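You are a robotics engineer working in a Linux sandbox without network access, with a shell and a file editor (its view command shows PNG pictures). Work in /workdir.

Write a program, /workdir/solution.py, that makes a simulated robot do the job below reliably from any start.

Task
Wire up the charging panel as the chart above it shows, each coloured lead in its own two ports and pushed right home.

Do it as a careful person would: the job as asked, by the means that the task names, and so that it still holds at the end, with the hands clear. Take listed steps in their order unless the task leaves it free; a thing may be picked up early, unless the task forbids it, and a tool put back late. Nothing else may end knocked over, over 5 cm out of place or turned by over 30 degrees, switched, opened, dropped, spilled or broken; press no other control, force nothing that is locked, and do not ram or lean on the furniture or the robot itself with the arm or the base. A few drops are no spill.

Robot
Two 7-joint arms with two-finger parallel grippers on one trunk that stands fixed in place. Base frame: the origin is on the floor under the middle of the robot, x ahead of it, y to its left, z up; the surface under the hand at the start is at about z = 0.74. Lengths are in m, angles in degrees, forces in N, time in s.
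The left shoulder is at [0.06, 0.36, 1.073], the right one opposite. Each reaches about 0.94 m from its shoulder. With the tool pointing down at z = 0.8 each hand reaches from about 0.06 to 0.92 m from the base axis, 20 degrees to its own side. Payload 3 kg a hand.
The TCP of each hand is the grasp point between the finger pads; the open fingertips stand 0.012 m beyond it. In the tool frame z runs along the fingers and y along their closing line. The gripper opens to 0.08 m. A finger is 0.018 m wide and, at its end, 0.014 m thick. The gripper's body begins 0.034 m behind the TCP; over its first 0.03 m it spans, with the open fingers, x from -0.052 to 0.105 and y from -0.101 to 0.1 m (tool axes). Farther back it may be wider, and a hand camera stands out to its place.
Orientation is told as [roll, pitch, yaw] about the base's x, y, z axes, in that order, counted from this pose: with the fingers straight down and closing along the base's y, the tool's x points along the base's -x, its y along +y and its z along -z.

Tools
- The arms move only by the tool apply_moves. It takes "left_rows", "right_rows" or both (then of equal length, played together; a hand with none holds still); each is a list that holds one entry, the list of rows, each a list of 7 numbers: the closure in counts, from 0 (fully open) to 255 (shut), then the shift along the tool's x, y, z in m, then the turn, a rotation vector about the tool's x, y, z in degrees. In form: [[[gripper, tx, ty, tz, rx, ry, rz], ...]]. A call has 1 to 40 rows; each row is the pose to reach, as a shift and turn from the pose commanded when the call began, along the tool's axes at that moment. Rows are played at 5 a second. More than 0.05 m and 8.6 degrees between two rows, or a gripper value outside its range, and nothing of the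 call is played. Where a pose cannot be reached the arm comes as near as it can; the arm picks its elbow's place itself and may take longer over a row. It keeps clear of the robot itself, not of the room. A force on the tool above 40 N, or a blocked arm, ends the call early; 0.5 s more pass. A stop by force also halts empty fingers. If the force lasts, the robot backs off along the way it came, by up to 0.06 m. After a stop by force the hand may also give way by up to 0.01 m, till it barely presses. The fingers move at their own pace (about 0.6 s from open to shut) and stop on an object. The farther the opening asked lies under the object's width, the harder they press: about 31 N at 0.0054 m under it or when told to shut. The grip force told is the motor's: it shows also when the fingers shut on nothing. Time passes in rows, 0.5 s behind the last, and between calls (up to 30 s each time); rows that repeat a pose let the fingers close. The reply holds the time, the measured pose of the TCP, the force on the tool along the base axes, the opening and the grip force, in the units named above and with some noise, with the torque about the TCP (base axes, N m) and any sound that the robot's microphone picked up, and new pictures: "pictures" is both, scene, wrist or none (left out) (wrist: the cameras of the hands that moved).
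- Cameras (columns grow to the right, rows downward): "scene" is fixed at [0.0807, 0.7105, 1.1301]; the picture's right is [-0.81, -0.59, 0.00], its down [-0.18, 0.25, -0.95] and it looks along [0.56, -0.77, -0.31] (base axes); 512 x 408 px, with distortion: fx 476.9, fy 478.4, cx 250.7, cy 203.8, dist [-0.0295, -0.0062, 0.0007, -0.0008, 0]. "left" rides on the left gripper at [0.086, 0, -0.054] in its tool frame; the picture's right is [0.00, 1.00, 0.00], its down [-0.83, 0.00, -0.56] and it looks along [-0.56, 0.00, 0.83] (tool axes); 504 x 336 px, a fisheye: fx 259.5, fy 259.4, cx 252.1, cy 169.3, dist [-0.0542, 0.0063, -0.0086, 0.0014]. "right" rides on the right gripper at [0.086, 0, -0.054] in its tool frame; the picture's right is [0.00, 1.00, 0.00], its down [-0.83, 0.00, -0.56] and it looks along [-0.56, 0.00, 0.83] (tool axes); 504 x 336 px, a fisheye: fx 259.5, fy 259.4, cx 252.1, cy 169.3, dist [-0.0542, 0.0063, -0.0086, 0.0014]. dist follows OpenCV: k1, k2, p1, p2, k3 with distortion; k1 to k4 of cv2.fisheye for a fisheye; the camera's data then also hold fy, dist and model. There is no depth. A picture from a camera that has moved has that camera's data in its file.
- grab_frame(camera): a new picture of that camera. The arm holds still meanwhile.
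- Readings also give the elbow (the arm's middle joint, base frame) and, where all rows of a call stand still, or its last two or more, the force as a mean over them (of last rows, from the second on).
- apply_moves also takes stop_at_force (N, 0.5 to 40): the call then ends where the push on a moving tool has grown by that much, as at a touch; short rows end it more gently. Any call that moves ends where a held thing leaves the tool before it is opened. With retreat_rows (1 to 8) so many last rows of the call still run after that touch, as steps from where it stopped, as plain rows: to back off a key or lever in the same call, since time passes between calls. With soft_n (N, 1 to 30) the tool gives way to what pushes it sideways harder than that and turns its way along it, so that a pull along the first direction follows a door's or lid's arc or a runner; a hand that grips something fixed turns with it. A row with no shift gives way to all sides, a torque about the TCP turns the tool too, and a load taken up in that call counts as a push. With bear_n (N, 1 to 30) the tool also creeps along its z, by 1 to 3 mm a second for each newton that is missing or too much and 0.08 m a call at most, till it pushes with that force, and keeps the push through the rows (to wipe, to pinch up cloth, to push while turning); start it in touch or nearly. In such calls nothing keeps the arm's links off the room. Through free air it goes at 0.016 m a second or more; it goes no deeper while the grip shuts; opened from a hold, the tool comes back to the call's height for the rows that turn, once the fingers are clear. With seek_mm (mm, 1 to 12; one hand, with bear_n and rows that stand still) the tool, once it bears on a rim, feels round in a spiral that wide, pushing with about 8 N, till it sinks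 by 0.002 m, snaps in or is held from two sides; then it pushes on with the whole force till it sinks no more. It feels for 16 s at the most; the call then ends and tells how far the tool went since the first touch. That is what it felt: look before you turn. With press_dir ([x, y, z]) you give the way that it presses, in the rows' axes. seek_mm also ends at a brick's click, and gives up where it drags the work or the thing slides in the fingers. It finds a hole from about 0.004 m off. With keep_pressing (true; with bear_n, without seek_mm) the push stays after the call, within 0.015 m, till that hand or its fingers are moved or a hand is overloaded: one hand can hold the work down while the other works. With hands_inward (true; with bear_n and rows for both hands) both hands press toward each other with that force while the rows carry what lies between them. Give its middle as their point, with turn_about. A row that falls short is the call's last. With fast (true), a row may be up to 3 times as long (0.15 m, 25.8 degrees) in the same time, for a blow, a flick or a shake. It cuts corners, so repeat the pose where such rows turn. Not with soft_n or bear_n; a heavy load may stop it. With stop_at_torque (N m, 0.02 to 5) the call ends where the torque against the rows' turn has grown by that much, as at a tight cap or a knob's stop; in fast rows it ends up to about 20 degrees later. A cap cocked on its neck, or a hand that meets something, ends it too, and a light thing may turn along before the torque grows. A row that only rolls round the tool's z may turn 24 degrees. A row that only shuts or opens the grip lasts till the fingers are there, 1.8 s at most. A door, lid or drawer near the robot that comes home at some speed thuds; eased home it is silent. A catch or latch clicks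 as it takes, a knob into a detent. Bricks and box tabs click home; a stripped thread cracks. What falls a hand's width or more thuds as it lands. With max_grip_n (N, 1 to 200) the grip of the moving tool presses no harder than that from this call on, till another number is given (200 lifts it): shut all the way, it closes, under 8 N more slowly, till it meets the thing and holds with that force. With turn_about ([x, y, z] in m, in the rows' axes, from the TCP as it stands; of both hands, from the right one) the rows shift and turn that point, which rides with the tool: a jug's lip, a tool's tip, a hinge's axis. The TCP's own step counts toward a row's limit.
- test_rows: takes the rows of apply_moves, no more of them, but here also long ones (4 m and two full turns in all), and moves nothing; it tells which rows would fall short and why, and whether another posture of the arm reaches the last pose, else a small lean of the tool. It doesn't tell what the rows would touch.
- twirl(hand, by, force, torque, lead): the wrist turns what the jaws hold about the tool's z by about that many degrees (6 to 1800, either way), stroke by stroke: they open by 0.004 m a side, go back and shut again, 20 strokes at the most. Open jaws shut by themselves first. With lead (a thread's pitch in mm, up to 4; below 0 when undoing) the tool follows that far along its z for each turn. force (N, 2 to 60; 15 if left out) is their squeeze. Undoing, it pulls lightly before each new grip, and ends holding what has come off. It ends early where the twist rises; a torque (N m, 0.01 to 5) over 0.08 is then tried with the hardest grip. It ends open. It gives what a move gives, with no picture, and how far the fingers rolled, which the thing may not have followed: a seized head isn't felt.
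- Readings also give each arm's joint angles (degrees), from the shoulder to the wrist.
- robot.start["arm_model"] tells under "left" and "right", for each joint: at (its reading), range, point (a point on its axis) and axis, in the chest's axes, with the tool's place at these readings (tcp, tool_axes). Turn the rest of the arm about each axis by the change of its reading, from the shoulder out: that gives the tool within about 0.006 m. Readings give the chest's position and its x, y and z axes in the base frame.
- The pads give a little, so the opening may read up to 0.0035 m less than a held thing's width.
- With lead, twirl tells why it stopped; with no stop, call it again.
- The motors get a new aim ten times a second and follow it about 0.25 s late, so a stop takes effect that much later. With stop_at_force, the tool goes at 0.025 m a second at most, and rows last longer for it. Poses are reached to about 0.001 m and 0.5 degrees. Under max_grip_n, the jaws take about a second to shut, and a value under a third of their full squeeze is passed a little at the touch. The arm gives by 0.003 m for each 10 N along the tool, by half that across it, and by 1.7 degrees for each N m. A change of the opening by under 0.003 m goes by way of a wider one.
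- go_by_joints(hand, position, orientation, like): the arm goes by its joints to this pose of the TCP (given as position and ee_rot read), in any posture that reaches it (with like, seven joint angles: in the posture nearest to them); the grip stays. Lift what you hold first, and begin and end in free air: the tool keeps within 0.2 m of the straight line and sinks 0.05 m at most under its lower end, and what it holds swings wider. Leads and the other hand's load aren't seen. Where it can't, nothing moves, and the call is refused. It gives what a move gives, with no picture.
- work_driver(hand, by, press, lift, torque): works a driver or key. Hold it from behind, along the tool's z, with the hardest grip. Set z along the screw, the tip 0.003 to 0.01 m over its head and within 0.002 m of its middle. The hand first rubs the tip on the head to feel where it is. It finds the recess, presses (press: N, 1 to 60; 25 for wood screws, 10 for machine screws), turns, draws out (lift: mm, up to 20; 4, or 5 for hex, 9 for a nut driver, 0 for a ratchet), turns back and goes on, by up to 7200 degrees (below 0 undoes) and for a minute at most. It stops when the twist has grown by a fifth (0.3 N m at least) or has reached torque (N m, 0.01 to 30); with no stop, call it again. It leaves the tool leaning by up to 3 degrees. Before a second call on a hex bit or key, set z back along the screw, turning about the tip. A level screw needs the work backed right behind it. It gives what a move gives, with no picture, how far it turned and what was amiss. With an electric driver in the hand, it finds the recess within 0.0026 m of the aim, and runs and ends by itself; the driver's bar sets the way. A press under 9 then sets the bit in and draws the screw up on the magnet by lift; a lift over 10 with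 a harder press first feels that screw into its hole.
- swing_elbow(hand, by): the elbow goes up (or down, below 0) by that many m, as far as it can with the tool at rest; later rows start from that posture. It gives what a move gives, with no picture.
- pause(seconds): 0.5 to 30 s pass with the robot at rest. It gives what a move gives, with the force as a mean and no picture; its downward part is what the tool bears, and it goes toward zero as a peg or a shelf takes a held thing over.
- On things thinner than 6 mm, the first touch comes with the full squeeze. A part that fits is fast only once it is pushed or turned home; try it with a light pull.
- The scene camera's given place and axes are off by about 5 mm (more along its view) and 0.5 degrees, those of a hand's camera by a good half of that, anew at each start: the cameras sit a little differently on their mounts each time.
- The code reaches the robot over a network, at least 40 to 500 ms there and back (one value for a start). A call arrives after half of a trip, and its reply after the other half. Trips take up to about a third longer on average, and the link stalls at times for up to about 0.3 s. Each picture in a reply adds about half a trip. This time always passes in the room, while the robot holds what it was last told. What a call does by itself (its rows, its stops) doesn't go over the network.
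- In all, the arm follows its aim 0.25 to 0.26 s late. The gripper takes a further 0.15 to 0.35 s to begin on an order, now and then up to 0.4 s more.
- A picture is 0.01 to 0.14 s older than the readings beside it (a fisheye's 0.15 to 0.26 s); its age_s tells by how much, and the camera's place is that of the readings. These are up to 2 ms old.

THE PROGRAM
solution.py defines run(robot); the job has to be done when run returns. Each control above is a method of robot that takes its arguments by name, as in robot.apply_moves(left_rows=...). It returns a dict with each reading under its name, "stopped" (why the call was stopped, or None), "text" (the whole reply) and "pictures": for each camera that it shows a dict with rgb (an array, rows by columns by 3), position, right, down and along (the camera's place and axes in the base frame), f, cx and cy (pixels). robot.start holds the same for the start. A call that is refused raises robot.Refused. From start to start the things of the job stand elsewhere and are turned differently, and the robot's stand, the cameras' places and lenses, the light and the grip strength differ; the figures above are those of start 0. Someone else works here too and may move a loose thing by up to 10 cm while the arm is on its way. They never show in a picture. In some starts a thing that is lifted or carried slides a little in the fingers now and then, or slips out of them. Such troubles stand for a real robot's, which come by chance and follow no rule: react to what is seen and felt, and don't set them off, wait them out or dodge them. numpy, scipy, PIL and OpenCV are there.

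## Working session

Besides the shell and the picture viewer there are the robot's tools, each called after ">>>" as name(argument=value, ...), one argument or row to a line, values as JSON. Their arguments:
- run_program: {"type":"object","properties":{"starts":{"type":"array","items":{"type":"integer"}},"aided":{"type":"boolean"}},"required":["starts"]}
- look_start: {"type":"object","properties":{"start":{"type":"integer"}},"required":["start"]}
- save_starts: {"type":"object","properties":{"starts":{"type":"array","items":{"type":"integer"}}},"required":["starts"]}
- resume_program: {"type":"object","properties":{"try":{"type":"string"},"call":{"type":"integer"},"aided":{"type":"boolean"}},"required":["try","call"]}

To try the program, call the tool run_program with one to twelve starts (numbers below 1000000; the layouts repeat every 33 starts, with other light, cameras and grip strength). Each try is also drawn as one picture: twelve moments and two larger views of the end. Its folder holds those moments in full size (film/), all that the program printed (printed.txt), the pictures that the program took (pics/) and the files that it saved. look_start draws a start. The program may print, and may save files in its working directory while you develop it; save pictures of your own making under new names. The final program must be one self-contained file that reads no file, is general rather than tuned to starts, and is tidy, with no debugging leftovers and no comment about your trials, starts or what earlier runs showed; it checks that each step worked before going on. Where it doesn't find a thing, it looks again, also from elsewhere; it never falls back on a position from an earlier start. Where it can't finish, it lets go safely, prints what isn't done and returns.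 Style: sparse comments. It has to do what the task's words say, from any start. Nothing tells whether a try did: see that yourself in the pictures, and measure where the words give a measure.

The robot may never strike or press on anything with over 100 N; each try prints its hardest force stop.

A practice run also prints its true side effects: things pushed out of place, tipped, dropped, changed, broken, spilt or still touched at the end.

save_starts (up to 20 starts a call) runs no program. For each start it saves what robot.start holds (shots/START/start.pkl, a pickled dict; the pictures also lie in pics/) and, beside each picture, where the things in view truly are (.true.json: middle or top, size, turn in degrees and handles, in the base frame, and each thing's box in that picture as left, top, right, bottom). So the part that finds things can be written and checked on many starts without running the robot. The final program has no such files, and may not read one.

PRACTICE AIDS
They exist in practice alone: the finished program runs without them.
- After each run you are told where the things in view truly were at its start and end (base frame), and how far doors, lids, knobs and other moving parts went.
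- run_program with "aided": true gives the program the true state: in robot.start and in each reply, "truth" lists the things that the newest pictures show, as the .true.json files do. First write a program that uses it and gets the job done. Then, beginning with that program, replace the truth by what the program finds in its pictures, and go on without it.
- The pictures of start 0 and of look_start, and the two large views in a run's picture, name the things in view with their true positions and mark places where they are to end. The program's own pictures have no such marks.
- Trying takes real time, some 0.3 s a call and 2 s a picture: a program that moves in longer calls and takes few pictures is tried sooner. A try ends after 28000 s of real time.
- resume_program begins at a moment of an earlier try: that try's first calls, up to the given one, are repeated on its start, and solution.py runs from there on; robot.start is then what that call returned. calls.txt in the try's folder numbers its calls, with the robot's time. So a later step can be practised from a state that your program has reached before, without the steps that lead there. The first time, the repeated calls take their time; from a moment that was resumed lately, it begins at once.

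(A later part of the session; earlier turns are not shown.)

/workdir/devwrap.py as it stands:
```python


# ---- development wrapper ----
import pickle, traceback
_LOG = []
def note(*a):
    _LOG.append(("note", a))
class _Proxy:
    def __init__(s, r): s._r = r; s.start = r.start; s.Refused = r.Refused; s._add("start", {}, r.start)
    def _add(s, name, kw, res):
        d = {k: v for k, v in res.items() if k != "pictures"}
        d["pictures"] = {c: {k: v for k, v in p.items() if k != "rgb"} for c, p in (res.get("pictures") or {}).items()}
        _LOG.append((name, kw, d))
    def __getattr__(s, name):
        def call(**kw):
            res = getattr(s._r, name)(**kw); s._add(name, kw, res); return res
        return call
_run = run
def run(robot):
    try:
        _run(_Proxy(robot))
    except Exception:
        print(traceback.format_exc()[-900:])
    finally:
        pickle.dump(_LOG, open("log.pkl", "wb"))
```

```bash
cd /workdir && cat src/c_bench.py src/d_arms.py
```

```text
class Layer:
    """One picture laid flat on the bench: how much of each lead's colour every spot holds (0 to 1)."""

    def __init__(self, view, panel):
        self.view, self.panel = view, panel
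        points = bench_grid(panel, BODY_RADIUS)
        rgb = view.sample(points) + 4.0
        seen = view.sees(view.project(points))
        wood = np.median(rgb[seen & on_bench(panel.local(points), 0.02)], axis=0)
        red, green, blue = np.moveaxis(rgb / wood, 2, 0)
        disc = cv2.getStructuringElement(cv2.MORPH_ELLIPSE, (31, 31))
        light = cv2.blur(cv2.morphologyEx(cv2.blur(green, (3, 3)), cv2.MORPH_CLOSE, disc), (9, 9))
        red, green, blue = red / light, green / light, blue / light
        bluish = np.clip(0.5 + 8 * np.maximum(blue - 1.0, blue - 1.75 * green), 0, 1)
        shares = {"red": (red - green) / 0.5, "blue": bluish * (blue - green) / 0.8, "yellow": (green - blue) / 0.7}
        shares["black"] = (1 - bluish) * (0.9 - red) / 0.55 - 2 * np.clip(shares["red"] - 0.15, 0, 1)
        self.shares = {colour: np.clip(share, 0, 1) for colour, share in shares.items()}
        self.seen = seen.astype(np.float32)

    def look_up(self, image, points):
        """The image's values along the lines of sight through these points."""
        eye, local = self.panel.local(self.view.position), self.panel.local(points)
        flat = eye + (local - eye) * ((eye[2] - BODY_RADIUS) / (eye[2] - local[..., 2:]))
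        return at_cells(image, flat)


def bench_grid(panel, height):
    return grid(panel.world(0, BENCH_HALF, height), -CELL * panel.left, -CELL * panel.into,
                round(2 * BENCH_HALF / CELL), round(BENCH_DEPTH / CELL))


def at_cells(image, local):
    cells = np.array([local[..., 0] / CELL, (BENCH_HALF - local[..., 1]) / CELL])
    return map_coordinates(image, cells.reshape(2, -1), order=1).reshape(local.shape[:-1])


def on_bench(local, margin):
    return (local[..., 0] > BASE_LIP + margin) & (local[..., 1] < BENCH_LEFT_EDGE - margin)


def merge(layers, height):
    """Colour maps of the bench at one height, each spot taken from the nearest view that shows it."""
    panel = layers[0].panel
    points = bench_grid(panel, height)
    seen = np.array([layer.look_up(layer.seen, points) > 0.99 for layer in layers])
    sights = np.array([np.linalg.norm(points - layer.view.position, axis=2) for layer in layers])
    nearest, usable = np.where(seen, sights, np.inf).argmin(0), seen.any(0) & on_bench(panel.local(points), 0.0)
    return {colour: usable * np.choose(nearest, [layer.look_up(layer.shares[colour], points) for layer in layers])
            for colour in COLOURS}


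class Plug(namedtuple("Plug", "colour middle heading score")):
    """A plug: the middle of its body and the way its pin points."""

    @property
    def axis(self):
        return unit(self.heading)

    def at(self, along):
        return self.middle + np.multiply.outer(along, self.axis)


def find_plugs(colour, share, panel):
    """The plug-shaped patches of a colour map, best first."""
    share = cv2.morphologyEx(share, cv2.MORPH_CLOSE, cv2.getStructuringElement(cv2.MORPH_ELLIPSE, (7, 7)))
    share = share / np.maximum(maximum_filter(cv2.blur(share, (5, 5)), 21), 0.45)
    body = [(a, b) for a in (-13, -7, 0, 7, 13) for b in (-5, 5)]
    beside = [(a, b) for a in (-12, -6, 0, 6, 12) for b in (-12, 12)]
    ends = [(22, -6), (22, 6), (24, -5), (24, 5), (-23, -9), (-23, 9), (-25, -8), (-25, 8)]
    tail, nose = [(-21, 0), (-24, -2), (-24, 2), (-30, 0), (-36, 0)], [(25, -3), (25, 3), (39, 0), (43, 0), (47, 0)]
    parts = [(body, 0.85), (beside, -0.5), (ends, -0.4), (tail, 0.15), (nose, -0.2)]
    spots = 0.001 * np.concatenate([part for part, _ in parts])
    weights = np.concatenate([[weight / len(part)] * len(part) for part, weight in parts])
    headings = np.arange(0, 360, 6)
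    axes, sides = unit(headings).T, unit(headings + 90).T
    offsets = spots[None, :, :1] * axes[:, None] + spots[None, :, 1:] * sides[:, None]
    rows, cols = np.nonzero(cv2.blur(share, (9, 9))[::2, ::2] > 0.55)
    middles = bench_grid(panel, BODY_RADIUS)[2 * rows, 2 * cols]
    scores = np.array([at_cells(share, panel.local(middle + offsets)) @ weights for middle in middles])
    plugs = []
    while scores.size and scores.max() > 0.5 and len(plugs) < 4:
        best, heading = np.unravel_index(scores.argmax(), scores.shape)
        plug = Plug(colour, middles[best], wrap(headings[heading]), scores.max())
        plugs.append(plug)
        apart = middles - plug.middle
        scores[(np.abs(apart @ plug.axis + 0.009) < 0.037) & (np.abs(apart @ unit(plug.heading + 90)) < 0.012)] = 0
    return plugs


def outline(plug, radius, eye):
    """Points on the edge of the plug's body as seen from a place, and the ways out of it there."""
    sight = (plug.middle - eye) / np.linalg.norm(plug.middle - eye)
    side = np.cross(sight, plug.axis)
    side /= np.linalg.norm(side)
    along, top = np.cross(side, sight), np.cross(side, plug.axis)
    top *= np.sign(top @ along)
    points = [plug.at(a) + s * radius * side for a in np.linspace(-0.011, 0.011, 7) for s in (-1, 1)]
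    ways = [s * side for _ in range(7) for s in (-1, 1)]
    for end in (-1, 1):
        for angle in np.radians([-44, -36, -28, 28, 36, 44] if end > 0 else [-52, -46, 46, 52]):
            rim = np.sin(angle) * side + np.cos(angle) * end * top
            points.append(plug.at(end * BODY_HALF) + 0.007 * rim)
            ways.append(end * along)
    return np.array(points), np.array(ways)


def fit_plug(plug, layers):
    """Moves a plug's outline onto its edges in the pictures. Its score becomes the part that fits."""
    def posed(values):
        return plug._replace(middle=0.001 * values[:3], heading=values[3])

    values = np.concatenate([1000 * plug.middle, [plug.heading, 7.0]])
    layers = [layer for layer in layers if layer.look_up(layer.seen, plug.at([-0.025, 0.025])).min() > 0.99]
    if not layers:
        return plug._replace(score=0.0)
    lying = 1000 * (layers[0].panel.bench + BODY_RADIUS)
    for reach in (0.007, 0.004, 0.003):
        steps, edges = np.linspace(-reach, reach, 29), []
        for layer in layers:
            eye = layer.view.position
            points, ways = outline(posed(values), 0.001 * values[4], eye)
            lines = points[:, None] + steps[:, None] * ways[:, None]
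            share = layer.look_up(layer.shares[plug.colour], lines)
            fall = gaussian_filter1d(-share, 0.0007 / (steps[1] - steps[0]), order=1) / (steps[1] - steps[0])
            edges.append((eye, fall.max(1) > 80, lines[np.arange(len(lines)), fall.argmax(1)] - eye))

        def errors(values):
            misses = []
            for eye, good, rays in edges:
                points, ways = outline(posed(values), 0.001 * values[4], eye)
                length = np.linalg.norm(points - eye, axis=1)
                miss = eye + rays * (length / np.linalg.norm(rays, axis=1))[:, None] - points
                misses.append(((miss * ways).sum(1) / (0.0003 + 0.002 * length))[good])
            return np.concatenate(misses + [[(values[2] - lying) / 1.5, (values[4] - 7.0) / 0.7]])

        fit = least_squares(errors, values, loss="soft_l1")
        values = fit.x
    return posed(values)._replace(score=np.sum(np.abs(fit.fun[:-2]) < 2) / sum(len(e[1]) for e in edges))


def trace(plug, maps, panel):
    """The cable's course from a plug's sleeve on, every CABLE_STEP; it may pass under other leads."""
    own = maps[plug.colour]
    others = np.max([share for colour, share in maps.items() if colour != plug.colour], axis=0)
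    bends, ahead = np.arange(-36, 37, 3), np.linspace(0.5, 2.0, 4) * CABLE_STEP
    course, heading, hidden = [plug.at(SLEEVE_END)], plug.heading + 180, 0
    while len(course) < 0.7 / CABLE_STEP and hidden < 5:
        lines = panel.local(course[-1] + unit(heading + bends).T[:, None] * ahead[:, None])
        found, covered = at_cells(own, lines).mean(1), at_cells(others, lines).mean(1)
        best = np.argmax(found + 0.15 * covered - (bends / 60) ** 2)
        hidden = 0 if found[best] > 0.15 else hidden + (1 if covered[best] > 0.25 else 2)
        heading += bends[best]
        course.append(course[-1] + CABLE_STEP * unit(heading))
    return np.array(course[:len(course) - 2])


class Trouble(Exception):
    """A step did not go as planned."""


class Pose(namedtuple("Pose", "position heading tilt")):
    """A hand's pose: the fingers point down, swung up toward the heading by the tilt."""

    @property
    def axes(self):
        return turn("z", self.heading) @ turn("y", -self.tilt) @ DOWN

    def shifted(self, shift):
        return self._replace(position=self.position + shift)


def wrist_heading(hand, heading):
    """The same heading, counted the way round that this wrist can turn."""
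    return wrap(heading + 70 * SIDE[hand]) - 70 * SIDE[hand]


class Arms:
    """Turns poses into rows, and keeps the newest readings and all that was heard."""

    def __init__(self, robot):
        self.robot = robot
        self.state = dict(robot.start)
        self.closure = dict.fromkeys(HANDS, 0.0)
        self.heard = []

    def axes(self, hand):
        return Rotation.from_euler("xyz", self.state[hand + "_ee_rot"], degrees=True).as_matrix() @ DOWN

    def pose(self, hand):
        axes = self.axes(hand)
        heading = wrist_heading(hand, np.degrees(np.arctan2(-axes[0, 1], axes[1, 1])))
        tilt = np.degrees(np.arctan2(axes[:, 2] @ unit(heading), -axes[2, 2]))
        return Pose(np.array(self.state[hand + "_position"], float), heading, tilt)

    def width(self, hand):
        return self.state[hand + "_width"]

    def between(self, hand, way, step, swing):
        """The poses on the way, at most a step and a swing apart."""
        poses, last = [], self.pose(hand)
        for goal in way:
            goal = goal._replace(heading=wrist_heading(hand, goal.heading))
            turning = np.hypot(goal.heading - last.heading, goal.tilt - last.tilt)
            count = int(max(np.linalg.norm(goal.position - last.position) / step, turning / swing)) + 1
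            poses += [Pose(*(a + (b - a) * (i + 1) / count for a, b in zip(last, goal))) for i in range(count)]
            last = goal
        return poses

    def rows(self, hand, poses):
        origin, axes = self.pose(hand).position, self.axes(hand)
        return [[self.closure[hand], *(axes.T @ (pose.position - origin)).tolist(),
                 *Rotation.from_matrix(axes.T @ pose.axes).as_rotvec(degrees=True).tolist()] for pose in poses]

    def play(self, rows, **options):
        reply = self.robot.apply_moves(**{hand + "_rows": [rows[hand]] for hand in rows}, **options)
        self.state.update(reply)
        self.heard += [line for line in reply["text"].splitlines() if "heard" in line]
        return reply

    def move(self, ways, step=0.035, swing=7.0, hold=0, within=0.025, pictures=None, **options):
        """Takes each hand along its list of poses; raises Trouble where it doesn't get there."""
        poses = {hand: self.between(hand, way, step, swing) for hand, way in ways.items()}
        count = max(map(len, poses.values())) + hold
        poses = {hand: way + way[-1:] * (count - len(way)) for hand, way in poses.items()}
        for first in range(0, count, 40):
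            if pictures and first + 40 >= count:
                options["pictures"] = pictures
            reply = self.play({hand: self.rows(hand, way[first:first + 40]) for hand, way in poses.items()}, **options)
            if reply["stopped"]:
                raise Trouble(reply["stopped"])
        if any(np.linalg.norm(self.pose(hand).position - way[-1].position) > within for hand, way in ways.items()):
            raise Trouble("a hand fell short of its goal")
        return reply

    def reaches(self, hand, way):
        wrists = np.array([pose.position - WRIST_BACK * pose.axes[:, 2] for pose in way])
        if np.linalg.norm(wrists[:, :2] - SHOULDER * [1, SIDE[hand]], axis=1).min() < LEAST_REACH:
            return False
        for coarse in (1, 2, 4, 8):
            rows = self.rows(hand, self.between(hand, way, 0.02 * coarse, 6.0 * coarse))
            if len(rows) <= 40:
                break
        try:
            return "every row is in reach" in self.robot.test_rows(**{hand + "_rows": [rows]})["text"]
        except self.robot.Refused:
            return False

    def park(self):
        """Takes both hands aside, and sets an arm right that has wandered into an odd posture."""
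        places = {hand: PARK * [1, SIDE[hand], 1] for hand in HANDS}
        with suppress(Trouble):
            self.move({hand: [Pose(places[hand], 0.0, 0.0)] for hand in HANDS}, step=0.045)
        for hand in HANDS:
            astray = np.linalg.norm(self.pose(hand).position - places[hand]) > 0.05
            if astray or np.abs(self.state[hand + "_joint angles"] - PARK_JOINTS).max() > 70:
                note("unfold", hand, np.round(self.state[hand + "_joint angles"]))  # dev
                with suppress(self.robot.Refused):
                    self.state.update(self.robot.go_by_joints(
                        hand=hand, position=places[hand].tolist(), orientation=[0, 0, 0], like=PARK_JOINTS.tolist()))

    def set_jaws(self, hand, width):
        self.closure[hand] = 255 * (1 - width / FULL_WIDTH)

    def jaws(self, hand, width):
        self.set_jaws(hand, width)
        self.play({hand: [[self.closure[hand], 0, 0, 0, 0, 0, 0]] * 3})
        return self.width(hand)

    def settle(self, hand, pose):
        """Lowers the fingers from a little over a pose until their tips touch."""
        self.move({hand: [pose.shifted(0.022 * UP)]}, step=0.02, hold=1)
        self.move({hand: [pose.shifted(0.007 * UP)]}, step=0.006, hold=1, within=0.004, stop_at_force=8)
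        rows = self.rows(hand, self.between(hand, [pose.shifted(-0.003 * UP)], 0.001, 1.0))
        self.play({hand: rows}, stop_at_force=3)

    def grip(self, hand):
        self.closure[hand] = 255.0
        self.play({hand: self.rows(hand, [self.pose(hand).shifted(0.0006 * UP)] * 4)})
        return self.width(hand)

    def press(self, hand, direction, force, **options):
        """Pushes along a direction; tells whether something snapped home."""
        before = len(self.heard)
        reply = self.play({hand: [[self.closure[hand], 0, 0, 0, 0, 0, 0]] * 5}, bear_n=force,
                          press_dir=(self.axes(hand).T @ direction).tolist(), **options)
        if "out of reach" in reply["text"]:
            raise Trouble("the arm cannot push any farther")
        return any("snap" in sound for sound in self.heard[before:])
```

```bash
cd /workdir && cat src/e_scene.py; cat build.sh brief.sh
```

```text
def hand_points():
    """Points on the hand's body, its camera and the wrist, in tool axes."""
    body = [(x, y, z) for x in (-0.032, 0.032) for y in np.linspace(-0.101, 0.101, 9) for z in (-0.034, -0.07, -0.11)]
    parts = [(x, y, z) for x in (-0.052, 0.105) for y in (-0.022, 0.022) for z in (-0.045, -0.08)]
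    wrist = [(*(0.06 * unit(angle)[:2]), z) for angle in range(0, 360, 45) for z in (-0.16, -0.28)]
    return np.array(body + parts + wrist)


HAND_POINTS = hand_points()


def heading_of(direction):
    return np.degrees(np.arctan2(direction[1], direction[0]))


def lay_cable(start, start_way, ends, end_ways, length):
    """Roughly how a cable of this length lies from one sleeve to each of many, and how hard it is bent."""
    t = np.linspace(0, 1, 33)[:, None]
    fixed = (1 - t) ** 2 * (1 + 2 * t) * start + t ** 2 * (3 - 2 * t) * ends[:, None]
    bulge = 3 * (1 - t) ** 2 * t * start_way + 3 * (1 - t) * t ** 2 * end_ways[:, None]
    handle = np.full((len(ends), 1, 1), length / 2)
    for halving in range(2, 9):
        too_long = np.linalg.norm(np.diff(fixed + handle * bulge, axis=1), axis=2).sum(1) > length
        handle += np.where(too_long, -1, 1)[:, None, None] * length / 2 ** halving
    courses = fixed + handle * bulge
    steps = np.diff(courses, axis=1)
    bends = np.radians(wrap(np.diff(heading_of(steps.T).T, axis=1)))
    return courses, length * (bends ** 2 / (np.linalg.norm(steps[:, 1:], axis=2) + 1e-4)).sum(1)


class Scene:
    """What one survey shows: the plugged ports, the loose plugs, their cables and the room between them."""

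    def __init__(self, layers, chart, tried):
        self.panel = panel = layers[0].panel
        self.chart = chart
        self.plugged = {port for colour, ports in chart.items() for port in ports
                        if port in tried and self.in_port(layers, colour, port)}
        bodies, self.maps = merge(layers, BODY_RADIUS), merge(layers, 0.003)
        self.loose = {}
        for colour, ports in chart.items():
            fitted = [(fit_plug(plug, layers), plug.score) for plug in find_plugs(colour, bodies[colour], panel)]
            fitted = [plug._replace(score=plug.score * shape) for plug, shape in fitted]
            found = sorted((plug for plug in fitted if plug.score > 0.45), key=lambda plug: -plug.score)
            self.loose[colour] = sorted(found[:len(set(ports) - self.plugged)],
                                        key=lambda plug: -panel.local(plug.middle)[1])
        self.covers = {id(plug): self.crossings(plug) for plugs in self.loose.values() for plug in plugs}

    def in_port(self, layers, colour, port):
        """Whether a sleeve and cable of this colour stand out from the port."""
        points = self.panel.ports[port] + grid(-0.042 * self.panel.into, 0.001 * self.panel.left, -0.003 * self.panel.into,
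                                               17, 6) - 0.008 * self.panel.left
        layer = min(layers, key=lambda layer: np.linalg.norm(layer.view.position - self.panel.ports[port]))
        return layer.look_up(layer.shares[colour], points).max(1).mean() > 0.4

    def course(self, plug):
        return trace(plug, self.maps, self.panel)

    def cable_length(self, colour):
        """The length between the sleeves, where the cable can be followed from one to the other."""
        if len(self.loose[colour]) == 2:
            first, second = self.loose[colour]
            gaps = np.linalg.norm(self.course(first) - second.at(SLEEVE_END), axis=1)
            if len(gaps) > 25 and gaps[25:].min() < 0.01:
                return CABLE_STEP * (25 + gaps[25:].argmin())
        return None

    def others(self, plug):
        return [other for plugs in self.loose.values() for other in plugs if other is not plug]

    def room(self, colours):
        """A map of the distance to the nearest lead of these colours."""
        taken = np.max([self.maps[colour] for colour in colours], axis=0) > 0.4
        taken[0, 0] = True
        return CELL * distance_transform_edt(~taken)

    def is_crowded(self, colour, middle, heading, inner, jaws):
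        """Whether any lead lies where the fingers would come down beside this spot, or another one between them."""
        across = np.arange(-jaws / 2 - FINGER - 0.001, jaws / 2 + FINGER + 0.002, 0.002)
        spots = self.panel.local(middle + np.linspace(-0.013, 0.013, 14)[:, None, None] * unit(heading)
                                 + across[:, None] * unit(heading + 90))
        own = at_cells(self.maps[colour], spots)
        foreign = np.max([at_cells(self.maps[other], spots) for other in COLOURS if other != colour], axis=0)
        beside = np.abs(across) > inner
        return (np.maximum(own, foreign)[:, beside] > 0.4).any() or (foreign > np.maximum(own, 0.62)).sum() > 6

    def crossings(self, plug):
        """(distance from the sleeve, colour) wherever another lead crosses on top of this plug or its cable."""
        course = np.vstack([plug.at(SLEEVE_END + CABLE_STEP * np.arange(7, 0, -1)), self.course(plug)])
        steps = np.arange(0, len(course) - 1, CELL / CABLE_STEP)
        points = np.array([np.interp(steps, np.arange(len(course)), values) for values in course.T]).T
        angles = np.arange(18, 163, 6)
        ways = np.moveaxis(unit(heading_of(np.gradient(points, axis=0).T)[:, None] + angles), 0, -1)
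        lines = self.panel.local(points[:, None, None] + CELL * np.arange(-16, 17)[:, None] * ways[:, :, None])
        colours = [colour for colour in COLOURS if colour != plug.colour]
        shares = np.array([at_cells(self.maps[colour], lines) for colour in colours])
        # Shadows and the fringe of a blue cable look blackish, so black has to show more strongly.
        scores = np.minimum(shares[..., :9].mean(-1), shares[..., -9:].mean(-1))
        scores -= 0.3 * (np.array(colours) == "black")[:, None, None]
        best = scores.max((0, 2))
        own = at_cells(maximum_filter(self.maps[plug.colour], 2), self.panel.local(points))
        found = []
        for index in np.flatnonzero((best > 0.3) & (best == maximum_filter(best, 21))):
            which, angle = np.unravel_index(scores[:, index].argmax(), scores[:, index].shape)
            other = at_cells(maximum_filter(self.maps[colours[which]], 2), lines[index, angle])
            distance, half = CABLE_STEP * (steps[index] - 7), int(2 + 2.5 / np.sin(np.radians(angles[angle])))
            # The lower lead is the one whose colour is interrupted more.
            kept = own[max(index - half, 0):index + half + 1].min() / max(np.median(own), 0.3) if distance > -0.008 else 0.6
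            if other[16 - half:17 + half].min() > kept * np.r_[other[:9], other[-9:]].mean():
                found.append((distance, colours[which]))
        return found

    def lying_over(self, plug, length):
        return [(distance, colour) for distance, colour in self.covers[id(plug)] if distance < length]

    def is_clear(self, *poses):
        """Whether the hand keeps off the boxes, the chart, the plugged ports and what stands beside the panel."""
        out, left, height = self.panel.local(np.vstack([p.position + HAND_POINTS @ p.axes.T for p in poses])).T
        hits = (out < 0.001) & (height < BOX_HEIGHT) | (out < 0.02 - CHART_DEPTH)
        hits |= (np.abs(left) > WORK_HALF) & (height < BOX_HEIGHT)
        for port in self.plugged:
            hits |= (out < 0.048) & (height < PORT_HEIGHT + 0.011) & (np.abs(left - PORT_OFFSETS[port]) < 0.022)
        return not hits.any()
#!/bin/bash
# build.sh dev|final
cd /workdir
if [ "$1" = final ]; then cat src/*.py | grep -v '# dev$' > solution.py; else cat src/*.py devwrap.py > solution.py; fi
python3 -c "import solution"
#!/bin/bash
# only the lines of interest
python3 t_log.py "$@" | awk '/^0/{if(l)print l; l=""; print; next} /!!|<|\{|again/{if(l)print l; l=""; print; next} /cable/{l=l" "$1":"substr($5,1,3)($NF>"h0.2"?"^":($NF=="h0.02"?"_":"~")); next} {l=l" "$1":P"$7} END{if(l)print l}' | cut -c1-260
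```

```bash
cd /workdir && cat src/f_job.py
```

```text
class Job:
    def __init__(self, robot):
        self.arms = Arms(robot)
        self.mounts = {hand: np.zeros(6) for hand in HANDS}
        self.panel = self.sightings = self.chart = self.scene = None
        self.lengths = {}
        self.tried, self.home = set(), set()
        self.failures, self.missed = Counter(), []

    # Looking

    def look(self, poses):
        reply = self.arms.move({hand: [pose] for hand, pose in poses.items()}, hold=2, pictures="wrist")
        return [View(reply["pictures"][hand], hand, self.mounts[hand]) for hand in poses]

    def look_with_both(self, out, left, height, heading=0.0, tilt=0.0):
        return self.look({hand: Pose(self.panel.world(out, SIDE[hand] * left, height), self.panel.heading + heading, tilt)
                          for hand in HANDS})

    def calibrate(self, views, within):
        self.sightings = [sighting for view in views for sighting in sight_ports(view, self.panel, within)]
        if len(self.sightings) < 6:
            raise Trouble("too few ports in sight")
        self.panel, self.mounts = adjust(self.sightings, self.panel, self.mounts)

    def find_panel(self):
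        for x, y, z, tilt in ((0.52, 0.22, 1.02, 35), (0.56, 0.16, 0.98, 28), (0.5, 0.28, 1.04, 25)):
            try:
                views = self.look({hand: Pose(np.array([x, y * SIDE[hand], z]), 0.0, tilt) for hand in HANDS})
                score, self.panel = search_panel(views)
                if score < 0.2:
                    continue
                self.calibrate(views, 0.012)
                views += self.look_with_both(0.15, 0.19, 0.21)
                self.calibrate(views, 0.012)
                views += self.look_with_both(0.13, 0.19, 0.14, 22, 22) + self.look_with_both(0.13, 0.19, 0.14, -22, 22)
                self.calibrate(views, 0.012)
                self.calibrate(views, 0.004)
                note("cal", [*self.panel.middle, self.panel.heading], self.mounts)  # dev
                return
            except Trouble:
                continue
        raise Trouble("the panel's ports were not found")

    def find_chart(self):
        for out, left, height, tilt in ((0.16, 0.17, 0.42, 35), (0.2, 0.15, 0.45, 35), (0.13, 0.2, 0.44, 30)):
            for view in self.look_with_both(out, left, height, tilt=tilt):
                self.chart = read_chart(view, self.panel)
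                if self.chart:
                    self.lengths = {colour: self.span(colour) + 0.15 for colour in self.chart}
                    return
        raise Trouble("the chart could not be read")

    def survey(self):
        """Maps the bench from above, from other places too while a plug is missing, and parks the hands."""
        for hand in HANDS:
            self.arms.set_jaws(hand, FULL_WIDTH)
        for left, height in ((0.19, 0.25), (0.26, 0.22), (0.14, 0.29)):
            note("survey", set(self.tried))  # dev
            views = self.look_with_both(0.07, left, height, tilt=-8) + self.look_with_both(0.19, left, height, tilt=-36)
            self.scene = Scene([Layer(view, self.panel) for view in views], self.chart, self.tried)
            if len(self.scene.plugged) + sum(map(len, self.scene.loose.values())) == len(PORT_OFFSETS):
                break
        self.home &= self.scene.plugged
        for colour in self.chart:
            self.lengths[colour] = self.scene.cable_length(colour) or self.lengths[colour]
        self.arms.park()

    def feel_bench(self):
        """Touches the bench where nothing lies, as the pictures leave its height a few millimetres open."""
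        arms, room = self.arms, self.scene.room(COLOURS)
        spots = np.array([[out, left, 0] for out in np.arange(0.1, 0.27, 0.02) for left in np.arange(-0.26, 0.27, 0.02)])
        pose = self.on_bench(self.panel.world(*spots[at_cells(room, spots).argmax()]), self.panel.heading, 0.0)
        hand = HANDS[int(pose.position[1] < 0)]
        arms.set_jaws(hand, CABLE_JAWS)
        arms.move({hand: [self.raised(pose, TRAVEL_HEIGHT), self.raised(pose, 0.06)]})
        arms.settle(hand, pose)
        bench = arms.pose(hand).position[2] - TIP_HEIGHT[0.0]
        self.panel, self.mounts = adjust(self.sightings, self.panel, self.mounts, bench)
        note("cal", [*self.panel.middle, self.panel.heading], self.mounts)  # dev
        self.release(hand, CABLE_JAWS)

    # Planning

    def span(self, colour):
        return np.ptp(PORT_OFFSETS[list(self.chart[colour])])

    def is_short(self, colour):
        return self.span(colour) < 0.2

    def free_ports(self, colour):
        return [port for port in self.chart[colour] if port not in self.scene.plugged]

    def port_for(self, plug):
        """Left plug to left port, so that the lead doesn't cross itself."""
        ports, plugs = self.free_ports(plug.colour), self.scene.loose[plug.colour]
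        if len(plugs) == len(ports):
            return ports[plug is not plugs[0]]
        return min(ports, key=lambda port: np.linalg.norm(self.panel.ports[port] - plug.middle))

    def berth(self, colour):
        """How far this lead's loose plugs have to lie from where another lead will be laid."""
        return 0.01 if self.is_short(colour) else 0.028

    def in_way_of(self, colour, points, margin):
        """Whether these points lie where this lead will be laid."""
        out, left, _ = np.moveaxis(self.panel.local(points), -1, 0)
        aside = np.abs(left - PORT_OFFSETS[list(self.chart[colour])].mean()) - self.span(colour) / 2
        return (aside < margin) & (out < (0.25 if self.is_short(colour) else 0.2) + margin)

    def blockers(self, colour):
        """Other leads' loose plugs that this lead would bury, or that lie on it by their cables."""
        scene, half = self.scene, self.lengths[colour] / 2
        over = {other for plug in scene.loose[colour] for _, other in scene.lying_over(plug, half + 0.01)}
        own = scene.room([colour])
        found = []
        for other, plugs in scene.loose.items():
            if other == colour or not plugs or self.failures["clear", other] > 2:
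                continue
            found += [plug for plug in plugs if self.in_way_of(colour, plug.middle, self.berth(other))]
            if other in over and self.is_short(colour) and len(scene.loose[colour]) == 2:
                nearest = min(plugs, key=lambda plug: at_cells(own, self.panel.local(plug.at([0, -0.05]))).sum())
                if all(top != colour for _, top in scene.lying_over(nearest, 0.2)):
                    found = [nearest] + [plug for plug in found if plug is not nearest]
        return sorted(found, key=lambda plug: (self.is_short(plug.colour), bool(scene.lying_over(plug, 0.15))))

    def effort(self, colour):
        scene, half = self.scene, self.lengths[colour] / 2
        return (sum(1 + self.is_short(plug.colour) + 2 * bool(scene.lying_over(plug, 0.15)) for plug in self.blockers(colour))
                + 0.5 * sum(bool(scene.lying_over(plug, half + 0.01)) for plug in scene.loose[colour]))

    def outer_first(self, plugs):
        return sorted(plugs, key=lambda plug: -abs(PORT_OFFSETS[self.port_for(plug)]))

    def step(self):
        """Does the next thing: short leads come before long ones, and each gets a clear place first."""
        scene = self.scene
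        for port in sorted(scene.plugged - self.home):
            return self.push_again(port)
        waiting = [colour for colour in self.chart if scene.loose[colour]]
        if not waiting:
            raise Trouble("a plug is nowhere to be seen")
        colour = min(waiting, key=lambda colour: (self.failures["lead", colour] // 4, not self.is_short(colour),
                                                  len(scene.loose[colour]) * self.is_short(colour), self.effort(colour)))
        self.failures["lead", colour] += 0.5
        for plug in self.blockers(colour):
            self.failures["clear", plug.colour] += 1
            pair = scene.loose[plug.colour]
            if len(pair) == 2 and self.is_short(plug.colour) and self.bring_lead(plug.colour, clear_of=colour):
                return
            outer = len(pair) == 2 and not self.is_short(plug.colour) and plug is self.outer_first(pair)[0]
            if outer and self.plug_in(plug) or self.shift(plug):
                return
        plugs = self.outer_first(scene.loose[colour])
        if self.is_short(colour) and len(plugs) == 2:
            far = max(np.linalg.norm(plug.middle - self.panel.ports[self.port_for(plug)]) for plug in plugs) > 0.19
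            if far and self.bring_lead(colour):
                return
        elif self.plug_in(plugs[0]) or self.shift(plugs[0]):
            return
        if not any(map(self.plug_in, plugs)) and not any(map(self.shift, plugs)):
            self.failures["lead", colour] += 4
            raise Trouble(f"there is no way to take hold of the {colour} lead")

    def hand_for(self, way):
        """The hand that can follow these poses, the nearer one first."""
        leftward = np.mean([pose.position[1] for pose in way]) > 0
        for hand in HANDS if leftward else HANDS[::-1]:
            headings = np.array([pose.heading for pose in way])
            if np.ptp(wrist_heading(hand, headings) - headings) < 1 and self.arms.reaches(hand, way):
                return hand
        return None

    def raised(self, pose, height):
        return pose.shifted((self.panel.bench + height - pose.position[2]) * UP)

    def over(self, pose):
        """The pose raised to where the hand can come in over everything; lower away from the boxes."""
        return self.raised(pose, np.interp(self.panel.local(pose.position)[0], [0.12, 0.2], [TRAVEL_HEIGHT, 0.13]))

    def on_bench(self, point, heading, tilt):
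        return self.raised(Pose(point, heading, tilt), TIP_HEIGHT[tilt])

    def at_port(self, port, out):
        height = PORT_HEIGHT - BODY_RADIUS + TIP_HEIGHT[TILT]
        return Pose(self.panel.world(out, PORT_OFFSETS[port], height), self.panel.heading, TILT)

    def way_to_port(self, plug, port):
        """From over a plug down to it, and with it to its port."""
        grasp = self.on_bench(plug.at(-GRIP_BACK), self.panel.heading + wrap(plug.heading - self.panel.heading), TILT)
        return [self.over(grasp), grasp, self.raised(grasp, 0.078),
                self.raised(self.at_port(port, 0.09), 0.078), self.at_port(port, PIN_END + GRIP_BACK + 0.012),
                self.at_port(port, GRIP_BACK), self.raised(self.at_port(port, BODY_HALF + GRIP_BACK), TRAVEL_HEIGHT)]

    def free_places(self, plug):
        """Places where a plug would lie free, out of the way and easy to pick up, the best first."""
        scene, panel = self.scene, self.panel
        out, left, heading = (values.ravel() for values in np.meshgrid(
            np.arange(0.09, 0.34, 0.02), np.arange(-0.3, 0.31, 0.02), panel.heading + np.arange(-75, 76, 15.0)))
        middles, axes = panel.world(out[:, None], left[:, None], BODY_RADIUS), unit(heading).T
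        foreign = [colour for colour in COLOURS if colour != plug.colour]
        waiting = [colour for colour in foreign if scene.loose[colour]]
        spots = panel.local(middles[:, None] + np.array([0.03, 0.01, -0.012, -0.04])[:, None] * axes[:, None])
        cost = 300 * np.maximum([0.015, 0.03, 0.042, 0.032] - at_cells(scene.room(foreign), spots), 0).sum(1)
        cost += 8 * np.linalg.norm(middles - plug.middle, axis=1) + np.abs(heading - panel.heading) / 90
        cost += 10 * np.maximum(out - 0.24, 0) + 5 * (np.linalg.norm(middles - plug.middle, axis=1) < 0.025)
        for colour in waiting:
            first = self.is_short(colour) or not self.is_short(plug.colour) and not any(map(self.is_short, waiting))
            for weight, margin in ((20, 0.01), (3, 0.025)):
                cost += weight * first * self.in_way_of(colour, middles, self.berth(plug.colour) + margin)
        for other in scene.others(plug):
            cost += 200 * np.maximum(0.055 - np.linalg.norm(middles - other.middle, axis=1), 0)
        anchor, way, length = self.anchor(plug)
        courses, strain = lay_cable(anchor, way, middles + SLEEVE_END * axes, -axes, length)
        local = panel.local(courses)
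        cost += strain / 12 + 100 * (np.linalg.norm(courses[:, -1] - anchor, axis=1) > 0.85 * length)
        cost += 60 * np.maximum(np.abs(local[..., 1]).max(1) - 0.35, 0) + 60 * np.maximum(local[..., 0].max(1) - 0.43, 0)
        for colour in waiting:
            cost += (12 if self.is_short(colour) else 3) * (at_cells(scene.room([colour]), local[:, 8:]).min(1) < 0.012)
        for best in np.argsort(cost)[:60]:
            yield Plug(plug.colour, middles[best], heading[best], cost[best])

    def anchor(self, plug):
        """The far end of a plug's cable: its place, the way the cable leaves it, and the length from there."""
        length = self.lengths[plug.colour]
        for other in self.scene.others(plug):
            if other.colour == plug.colour:
                return other.at(SLEEVE_END), -other.axis, length
        for port in self.scene.plugged.intersection(self.chart[plug.colour]):
            return self.panel.world(BODY_HALF - SLEEVE_END, PORT_OFFSETS[port], BODY_RADIUS), -self.panel.into, length
        return plug.at(SLEEVE_END - 0.1), -plug.axis, length

    def pinches(self, plug, first, last):
        """(distance from the sleeve, pose) for each free stretch of a plug's cable, the hand either way round."""
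        course = self.scene.course(plug)
        if len(self.free_ports(plug.colour)) < 2:
            last = min(last, self.lengths[plug.colour] - 0.13)
        for index in range(round(first / CABLE_STEP), min(round(last / CABLE_STEP) + 1, len(course) - 2)):
            heading = heading_of(course[index - 2] - course[index + 2])
            missed = any(np.linalg.norm((course[index] - spot)[:2]) < 0.012 for spot in self.missed)
            if not missed and not self.scene.is_crowded(plug.colour, course[index], heading, 0.007, CABLE_JAWS):
                for flip in sorted((0, 180), key=lambda flip: abs(wrap(heading + flip - self.panel.heading))):
                    pose = self.on_bench(course[index], wrap(heading + flip), 0.0)
                    if self.scene.is_clear(pose):
                        yield index * CABLE_STEP, pose

    # Moving leads by their cables

    def shift(self, plug):
        """Lays a plug in a free place, or else draws it along its cable; False if neither can be done."""
        covered = min([distance for distance, _ in self.scene.lying_over(plug, 0.14)] + [0.14])
        pinches = list(self.pinches(plug, 0.016, covered))[:6]
        places = (place for place in self.free_places(plug) if self.can_take_from(place, self.port_for(plug)))
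        for place in islice(places, 4 if pinches else 0):
            for distance, pinch in pinches:
                heading = pinch.heading + wrap(place.heading - plug.heading)
                end = self.raised(Pose(place.at(SLEEVE_END - distance), heading, 0.0), TIP_HEIGHT[0.0] + 0.004)
                lift = (0.04 + distance) * UP
                way = [pinch, pinch.shifted(lift), end.shifted(lift + 0.6 * distance * place.axis), end]
                if self.has_slack(plug, distance, way) and self.carry_cable(plug.colour, way):
                    return True
        for distance, pinch in islice(self.pinches(plug, 0.016, 0.3), 8):
            course = self.scene.course(plug)
            index = round(distance / CABLE_STEP)
            pull = 0.07 * unit(heading_of(course[index + 2] - course[index - 2])) - 0.04 * self.panel.into
            out, left, _ = self.panel.local(pinch.position + pull)
            end = pinch._replace(position=self.panel.world(np.clip(out, 0.15, 0.38), np.clip(left, -0.25, 0.25), 0.018))
            way = [pinch, self.raised(pinch, 0.022), self.raised(end, 0.022), end]
            if self.has_slack(plug, distance, way) and self.carry_cable(plug.colour, way):
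                return True
        return False

    def has_slack(self, plug, distance, way):
        """Whether a cable, pinched so far from this plug, can go this way without tugging at a port."""
        anchor, _, length = self.anchor(plug)
        farthest = max(np.linalg.norm(pose.position - anchor) for pose in way[1:])
        return len(self.free_ports(plug.colour)) == 2 or farthest < length - distance - 0.02

    def can_take_from(self, plug, port):
        way = self.way_to_port(plug, port)
        return self.scene.is_clear(way[1], way[1].shifted(0.012 * self.panel.into)) and self.hand_for(way) is not None

    def landing(self, colour, clear_of):
        """Where to lay a short lead: (out, left) of its plugs, before its ports or else out of another lead's way."""
        middle = PORT_OFFSETS[list(self.chart[colour])].mean()
        outs, lefts = (np.arange(0.115, 0.28, 0.02), np.arange(-0.26, 0.27, 0.01)) if clear_of else (
            [0.115, 0.13], middle + np.linspace(-0.035, 0.035, 15))
        places = np.array([[out, left, 0] for out in outs for left in lefts])
        room = self.scene.room([other for other in COLOURS if other != colour])
        plugs = places[:, None] + [[out, side, 0] for out in (-0.025, 0, 0.025) for side in (-0.042, 0.042)]
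        cable = places[:, None] + [[0.07, -0.04, 0], [0.07, 0.04, 0], [0.11, -0.035, 0], [0.11, 0.035, 0], [0.135, 0, 0]]
        cost = 20 * np.linalg.norm(places - [0.115, middle, 0], axis=1) + 100 * np.maximum(0.045 - at_cells(room, plugs), 0).sum(1)
        cost += 50 * np.maximum(0.02 - at_cells(room, cable), 0).sum(1)
        if clear_of:
            cost += 30 * self.in_way_of(clear_of, self.panel.world(*np.moveaxis(plugs, -1, 0)[..., None]), 0.02).any(1)
        return places[cost.argmin(), :2]

    def bring_lead(self, colour, clear_of=None):
        """Lifts a short lead by its middle and lays it down again pins first; False if it can't be pinched."""
        scene, panel, half = self.scene, self.panel, self.lengths[colour] / 2
        front, left = self.landing(colour, clear_of)
        pinches = [pinch for plug in scene.loose[colour] for pinch in self.pinches(plug, half - 0.04, half + 0.04)]
        for _, pinch in sorted(pinches, key=lambda pinch: abs(pinch[0] - half))[:8]:
            heading = pinch.heading + (panel.heading - pinch.heading) % 180 - 90
            hang = half + 0.07
            profile = (0.005, hang + 0.07), (-0.005, hang), (half - 0.06, 0.068), (half - 0.01, 0.018)
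            way = [pinch, self.raised(pinch, hang + 0.07)]
            way += [Pose(panel.world(front + out, left, height), heading, 0.0) for out, height in profile]
            if self.carry_cable(colour, way):
                return True
        return False

    def carry_cable(self, colour, way):
        """Pinches a cable at the first pose and lets go of it at the last; False if no hand can."""
        arms, above = self.arms, self.over(way[0])
        hand = self.scene.is_clear(*way) and self.hand_for([above] + way)
        if not hand:
            return False
        note("act", "cable", colour, hand, [self.panel.local(pose.position) for pose in way])  # dev
        self.missed.append(way[0].position)
        arms.set_jaws(hand, CABLE_JAWS)
        arms.move({hand: [above]}, step=0.045, swing=8)
        layer = Layer(self.look({hand: self.raised(way[0], 0.08)})[0], self.panel)
        arms.settle(hand, self.onto_cable(layer, colour, way[0]))
        if not 0.001 < arms.grip(hand) < 0.0055:
            raise Trouble(f"the {colour} cable is not between the fingers")
        # Should the cable catch on the way, a plug of it that is in its port needs another push.
        seated = self.home.intersection(self.chart[colour])
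        self.home -= seated
        arms.move({hand: way[1:3]}, step=0.02, swing=6, hold=2)
        if arms.width(hand) < 0.001:
            raise Trouble(f"the {colour} cable slipped away")
        arms.move({hand: way[3:-1] + [way[-1].shifted(0.012 * UP)]}, step=0.015)
        self.home |= seated
        self.missed.clear()
        arms.move({hand: way[-1:]}, step=0.004, stop_at_force=6)
        self.release(hand, CABLE_JAWS)
        return True

    def onto_cable(self, layer, colour, pinch):
        """Centres a pinch on the cable in a close picture."""
        side, offsets = unit(pinch.heading + 90), np.linspace(-0.008, 0.008, 33)
        lines = (self.raised(pinch, 0.003).position + offsets[:, None, None] * side
                 + np.linspace(-0.008, 0.008, 9)[:, None] * unit(pinch.heading))
        share = gaussian_filter1d(layer.look_up(layer.shares[colour], lines).mean(1), 3)
        if share.max() < 0.35:
            raise Trouble(f"the {colour} cable is no longer there")
        return pinch.shifted(offsets[share.argmax()] * side)

    def release(self, hand, width, back=0.0):
        self.arms.jaws(hand, width)
        self.arms.move({hand: [self.arms.pose(hand).shifted(0.03 * UP - back * self.panel.into)]}, step=0.012)
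        self.arms.move({hand: [self.raised(self.arms.pose(hand), TRAVEL_HEIGHT)]})

    # Plugging in

    def plug_in(self, plug):
        """Picks a plug up and pushes it into its port; False if it can't be gripped as it lies."""
        arms, scene, port = self.arms, self.scene, self.port_for(plug)
        way = self.way_to_port(plug, port)
        if self.failures["grip", port] >= 2:
            self.failures["grip", port] = 0
            return False
        if scene.is_crowded(plug.colour, plug.at(-0.01), plug.heading, 0.012, PLUG_JAWS) or scene.lying_over(plug, 0.03):
            return False
        hand = scene.is_clear(*way[1:4]) and self.hand_for(way)
        if not hand:
            return False
        note("act", "plug", plug.colour, hand, port)  # dev
        self.failures["grip", port] += 1
        arms.set_jaws(hand, PLUG_JAWS)
        arms.move({hand: way[:1]}, step=0.045, swing=8)
        views = self.look({hand: self.raised(way[1], 0.12)}) + self.look({hand: self.raised(way[1], 0.065)})
        seen = fit_plug(plug, [Layer(view, self.panel) for view in views])
        note("fit", tuple(plug), tuple(seen))  # dev
        if seen.score < 0.6 or np.linalg.norm(seen.middle - plug.middle) > 0.008:
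            raise Trouble(f"the {plug.colour} plug is not where it was")
        way = self.way_to_port(seen, port)
        arms.settle(hand, way[1])
        if not 0.0115 < arms.grip(hand) < 0.016:
            raise Trouble(f"the {plug.colour} plug is not square between the fingers")
        held = arms.pose(hand)
        if not arms.reaches(hand, way[2:]):
            raise Trouble(f"the arm cannot take the {plug.colour} plug to its port from here")
        ready = way[4].shifted((held.position - way[1].position) @ UP * UP)
        self.tried.add(port)
        try:
            arms.move({hand: way[2:4]}, step=0.02, swing=6)
            arms.move({hand: [ready]}, step=0.012, hold=1)
            snapped = self.enter(hand, ready)
        except Trouble:
            if self.depth(hand) > 0.012 and arms.width(hand) > 0.008:
                here = arms.pose(hand).shifted(-0.015 * self.panel.into)
                arms.move({hand: [here, self.raised(here, 0.078), way[2], held.shifted(0.006 * UP)]}, step=0.015, swing=6)
            raise
        self.failures.clear()
        self.missed.clear()
        self.release(hand, PLUG_JAWS, 0.008)
        if snapped:
            self.home.add(port)
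        return True

    def depth(self, hand):
        """How far the held plug still is from home, if it sits in the fingers as it was gripped."""
        return self.panel.local(self.arms.pose(hand).position)[0] - BODY_HALF - GRIP_BACK

    def enter(self, hand, ready):
        """Feels the pin into its port and pushes; tells whether it snapped home."""
        arms = self.arms
        for spiral in (5, 9):
            if arms.width(hand) < 0.008:
                raise Trouble("the plug slipped away")
            arms.move({hand: [ready]}, step=0.006, hold=1, within=0.004)
            snapped = arms.press(hand, self.panel.into, 16, seek_mm=spiral)
            note("press", snapped, self.depth(hand))  # dev
            if not snapped and self.depth(hand) < 0.012:
                snapped = arms.press(hand, self.panel.into, 26)
                note("press", snapped, self.depth(hand))  # dev
            if snapped or self.depth(hand) < 0.01:
                return snapped
            arms.move({hand: [arms.pose(hand).shifted(-0.012 * self.panel.into)]}, step=0.006)
        raise Trouble("the plug did not go in")

    def push_again(self, port):
        """Takes a fresh grip on a plug that is in its port but was not heard to snap, and pushes it home."""
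        arms, grasp = self.arms, self.at_port(port, BODY_HALF + GRIP_BACK + 0.004)
        hand = self.hand_for([self.raised(grasp, TRAVEL_HEIGHT), grasp, self.at_port(port, GRIP_BACK)])
        if not hand:
            raise Trouble("a port is out of reach")
        note("act", "again", port, hand)  # dev
        arms.set_jaws(hand, PLUG_JAWS)
        arms.move({hand: [self.raised(grasp, TRAVEL_HEIGHT), grasp.shifted(0.025 * UP)]})
        arms.move({hand: [grasp]}, step=0.005, hold=1, stop_at_force=6)
        if arms.grip(hand) < 0.008:
            raise Trouble("the plug is not between the fingers")
        self.failures["push", port] += 1
        snapped = arms.press(hand, self.panel.into, 26)
        note("press", snapped, self.depth(hand))  # dev
        self.release(hand, PLUG_JAWS, 0.008)
        if snapped or self.failures["push", port] > 1:
            self.home.add(port)

    # The whole job

    def back_off(self):
        """Lowers what a hand still holds, lets go and rises."""
        arms = self.arms
        for hand in HANDS:
            pose = arms.pose(hand)
            out, _, height = self.panel.local(pose.position)
            with suppress(Trouble):
                if arms.closure[hand] == 255 and arms.width(hand) > 0.001 and out > 0.075 and height > 0.025:
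                    arms.move({hand: [self.raised(pose, 0.02)]}, step=0.005, stop_at_force=4)
            for _ in range(6):
                with suppress(Trouble):
                    if self.panel.local(arms.pose(hand).position)[2] < TRAVEL_HEIGHT - 0.03 or arms.closure[hand] == 255:
                        self.release(hand, PLUG_JAWS, 0.008)
        arms.park()

    def work(self):
        self.find_panel()
        self.find_chart()
        try:
            self.survey()
            self.feel_bench()
        except Trouble as trouble:
            note("trouble", str(trouble))  # dev
            self.back_off()
        for _ in range(MOST_STEPS):
            try:
                self.survey()
                if any("pop" in sound for sound in self.arms.heard):
                    self.home.clear()
                self.arms.heard.clear()
                if len(self.home) == len(PORT_OFFSETS):
                    return
                self.step()
            except Trouble as trouble:
                note("trouble", str(trouble))  # dev
                self.back_off()
        raise Trouble("too many steps failed")


def run(robot):
    job = Job(robot)
    try:
        job.work()
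        print("All four leads are in their ports and pushed home.")
    except (Trouble, robot.Refused) as trouble:
        with suppress(Trouble, robot.Refused):
            job.back_off() if job.panel else job.arms.park()
        left = [colour for colour in COLOURS if not job.chart or not job.home.issuperset(job.chart[colour])]
        print(f"Not done: {', '.join(left)} lead(s); {trouble}.")
```

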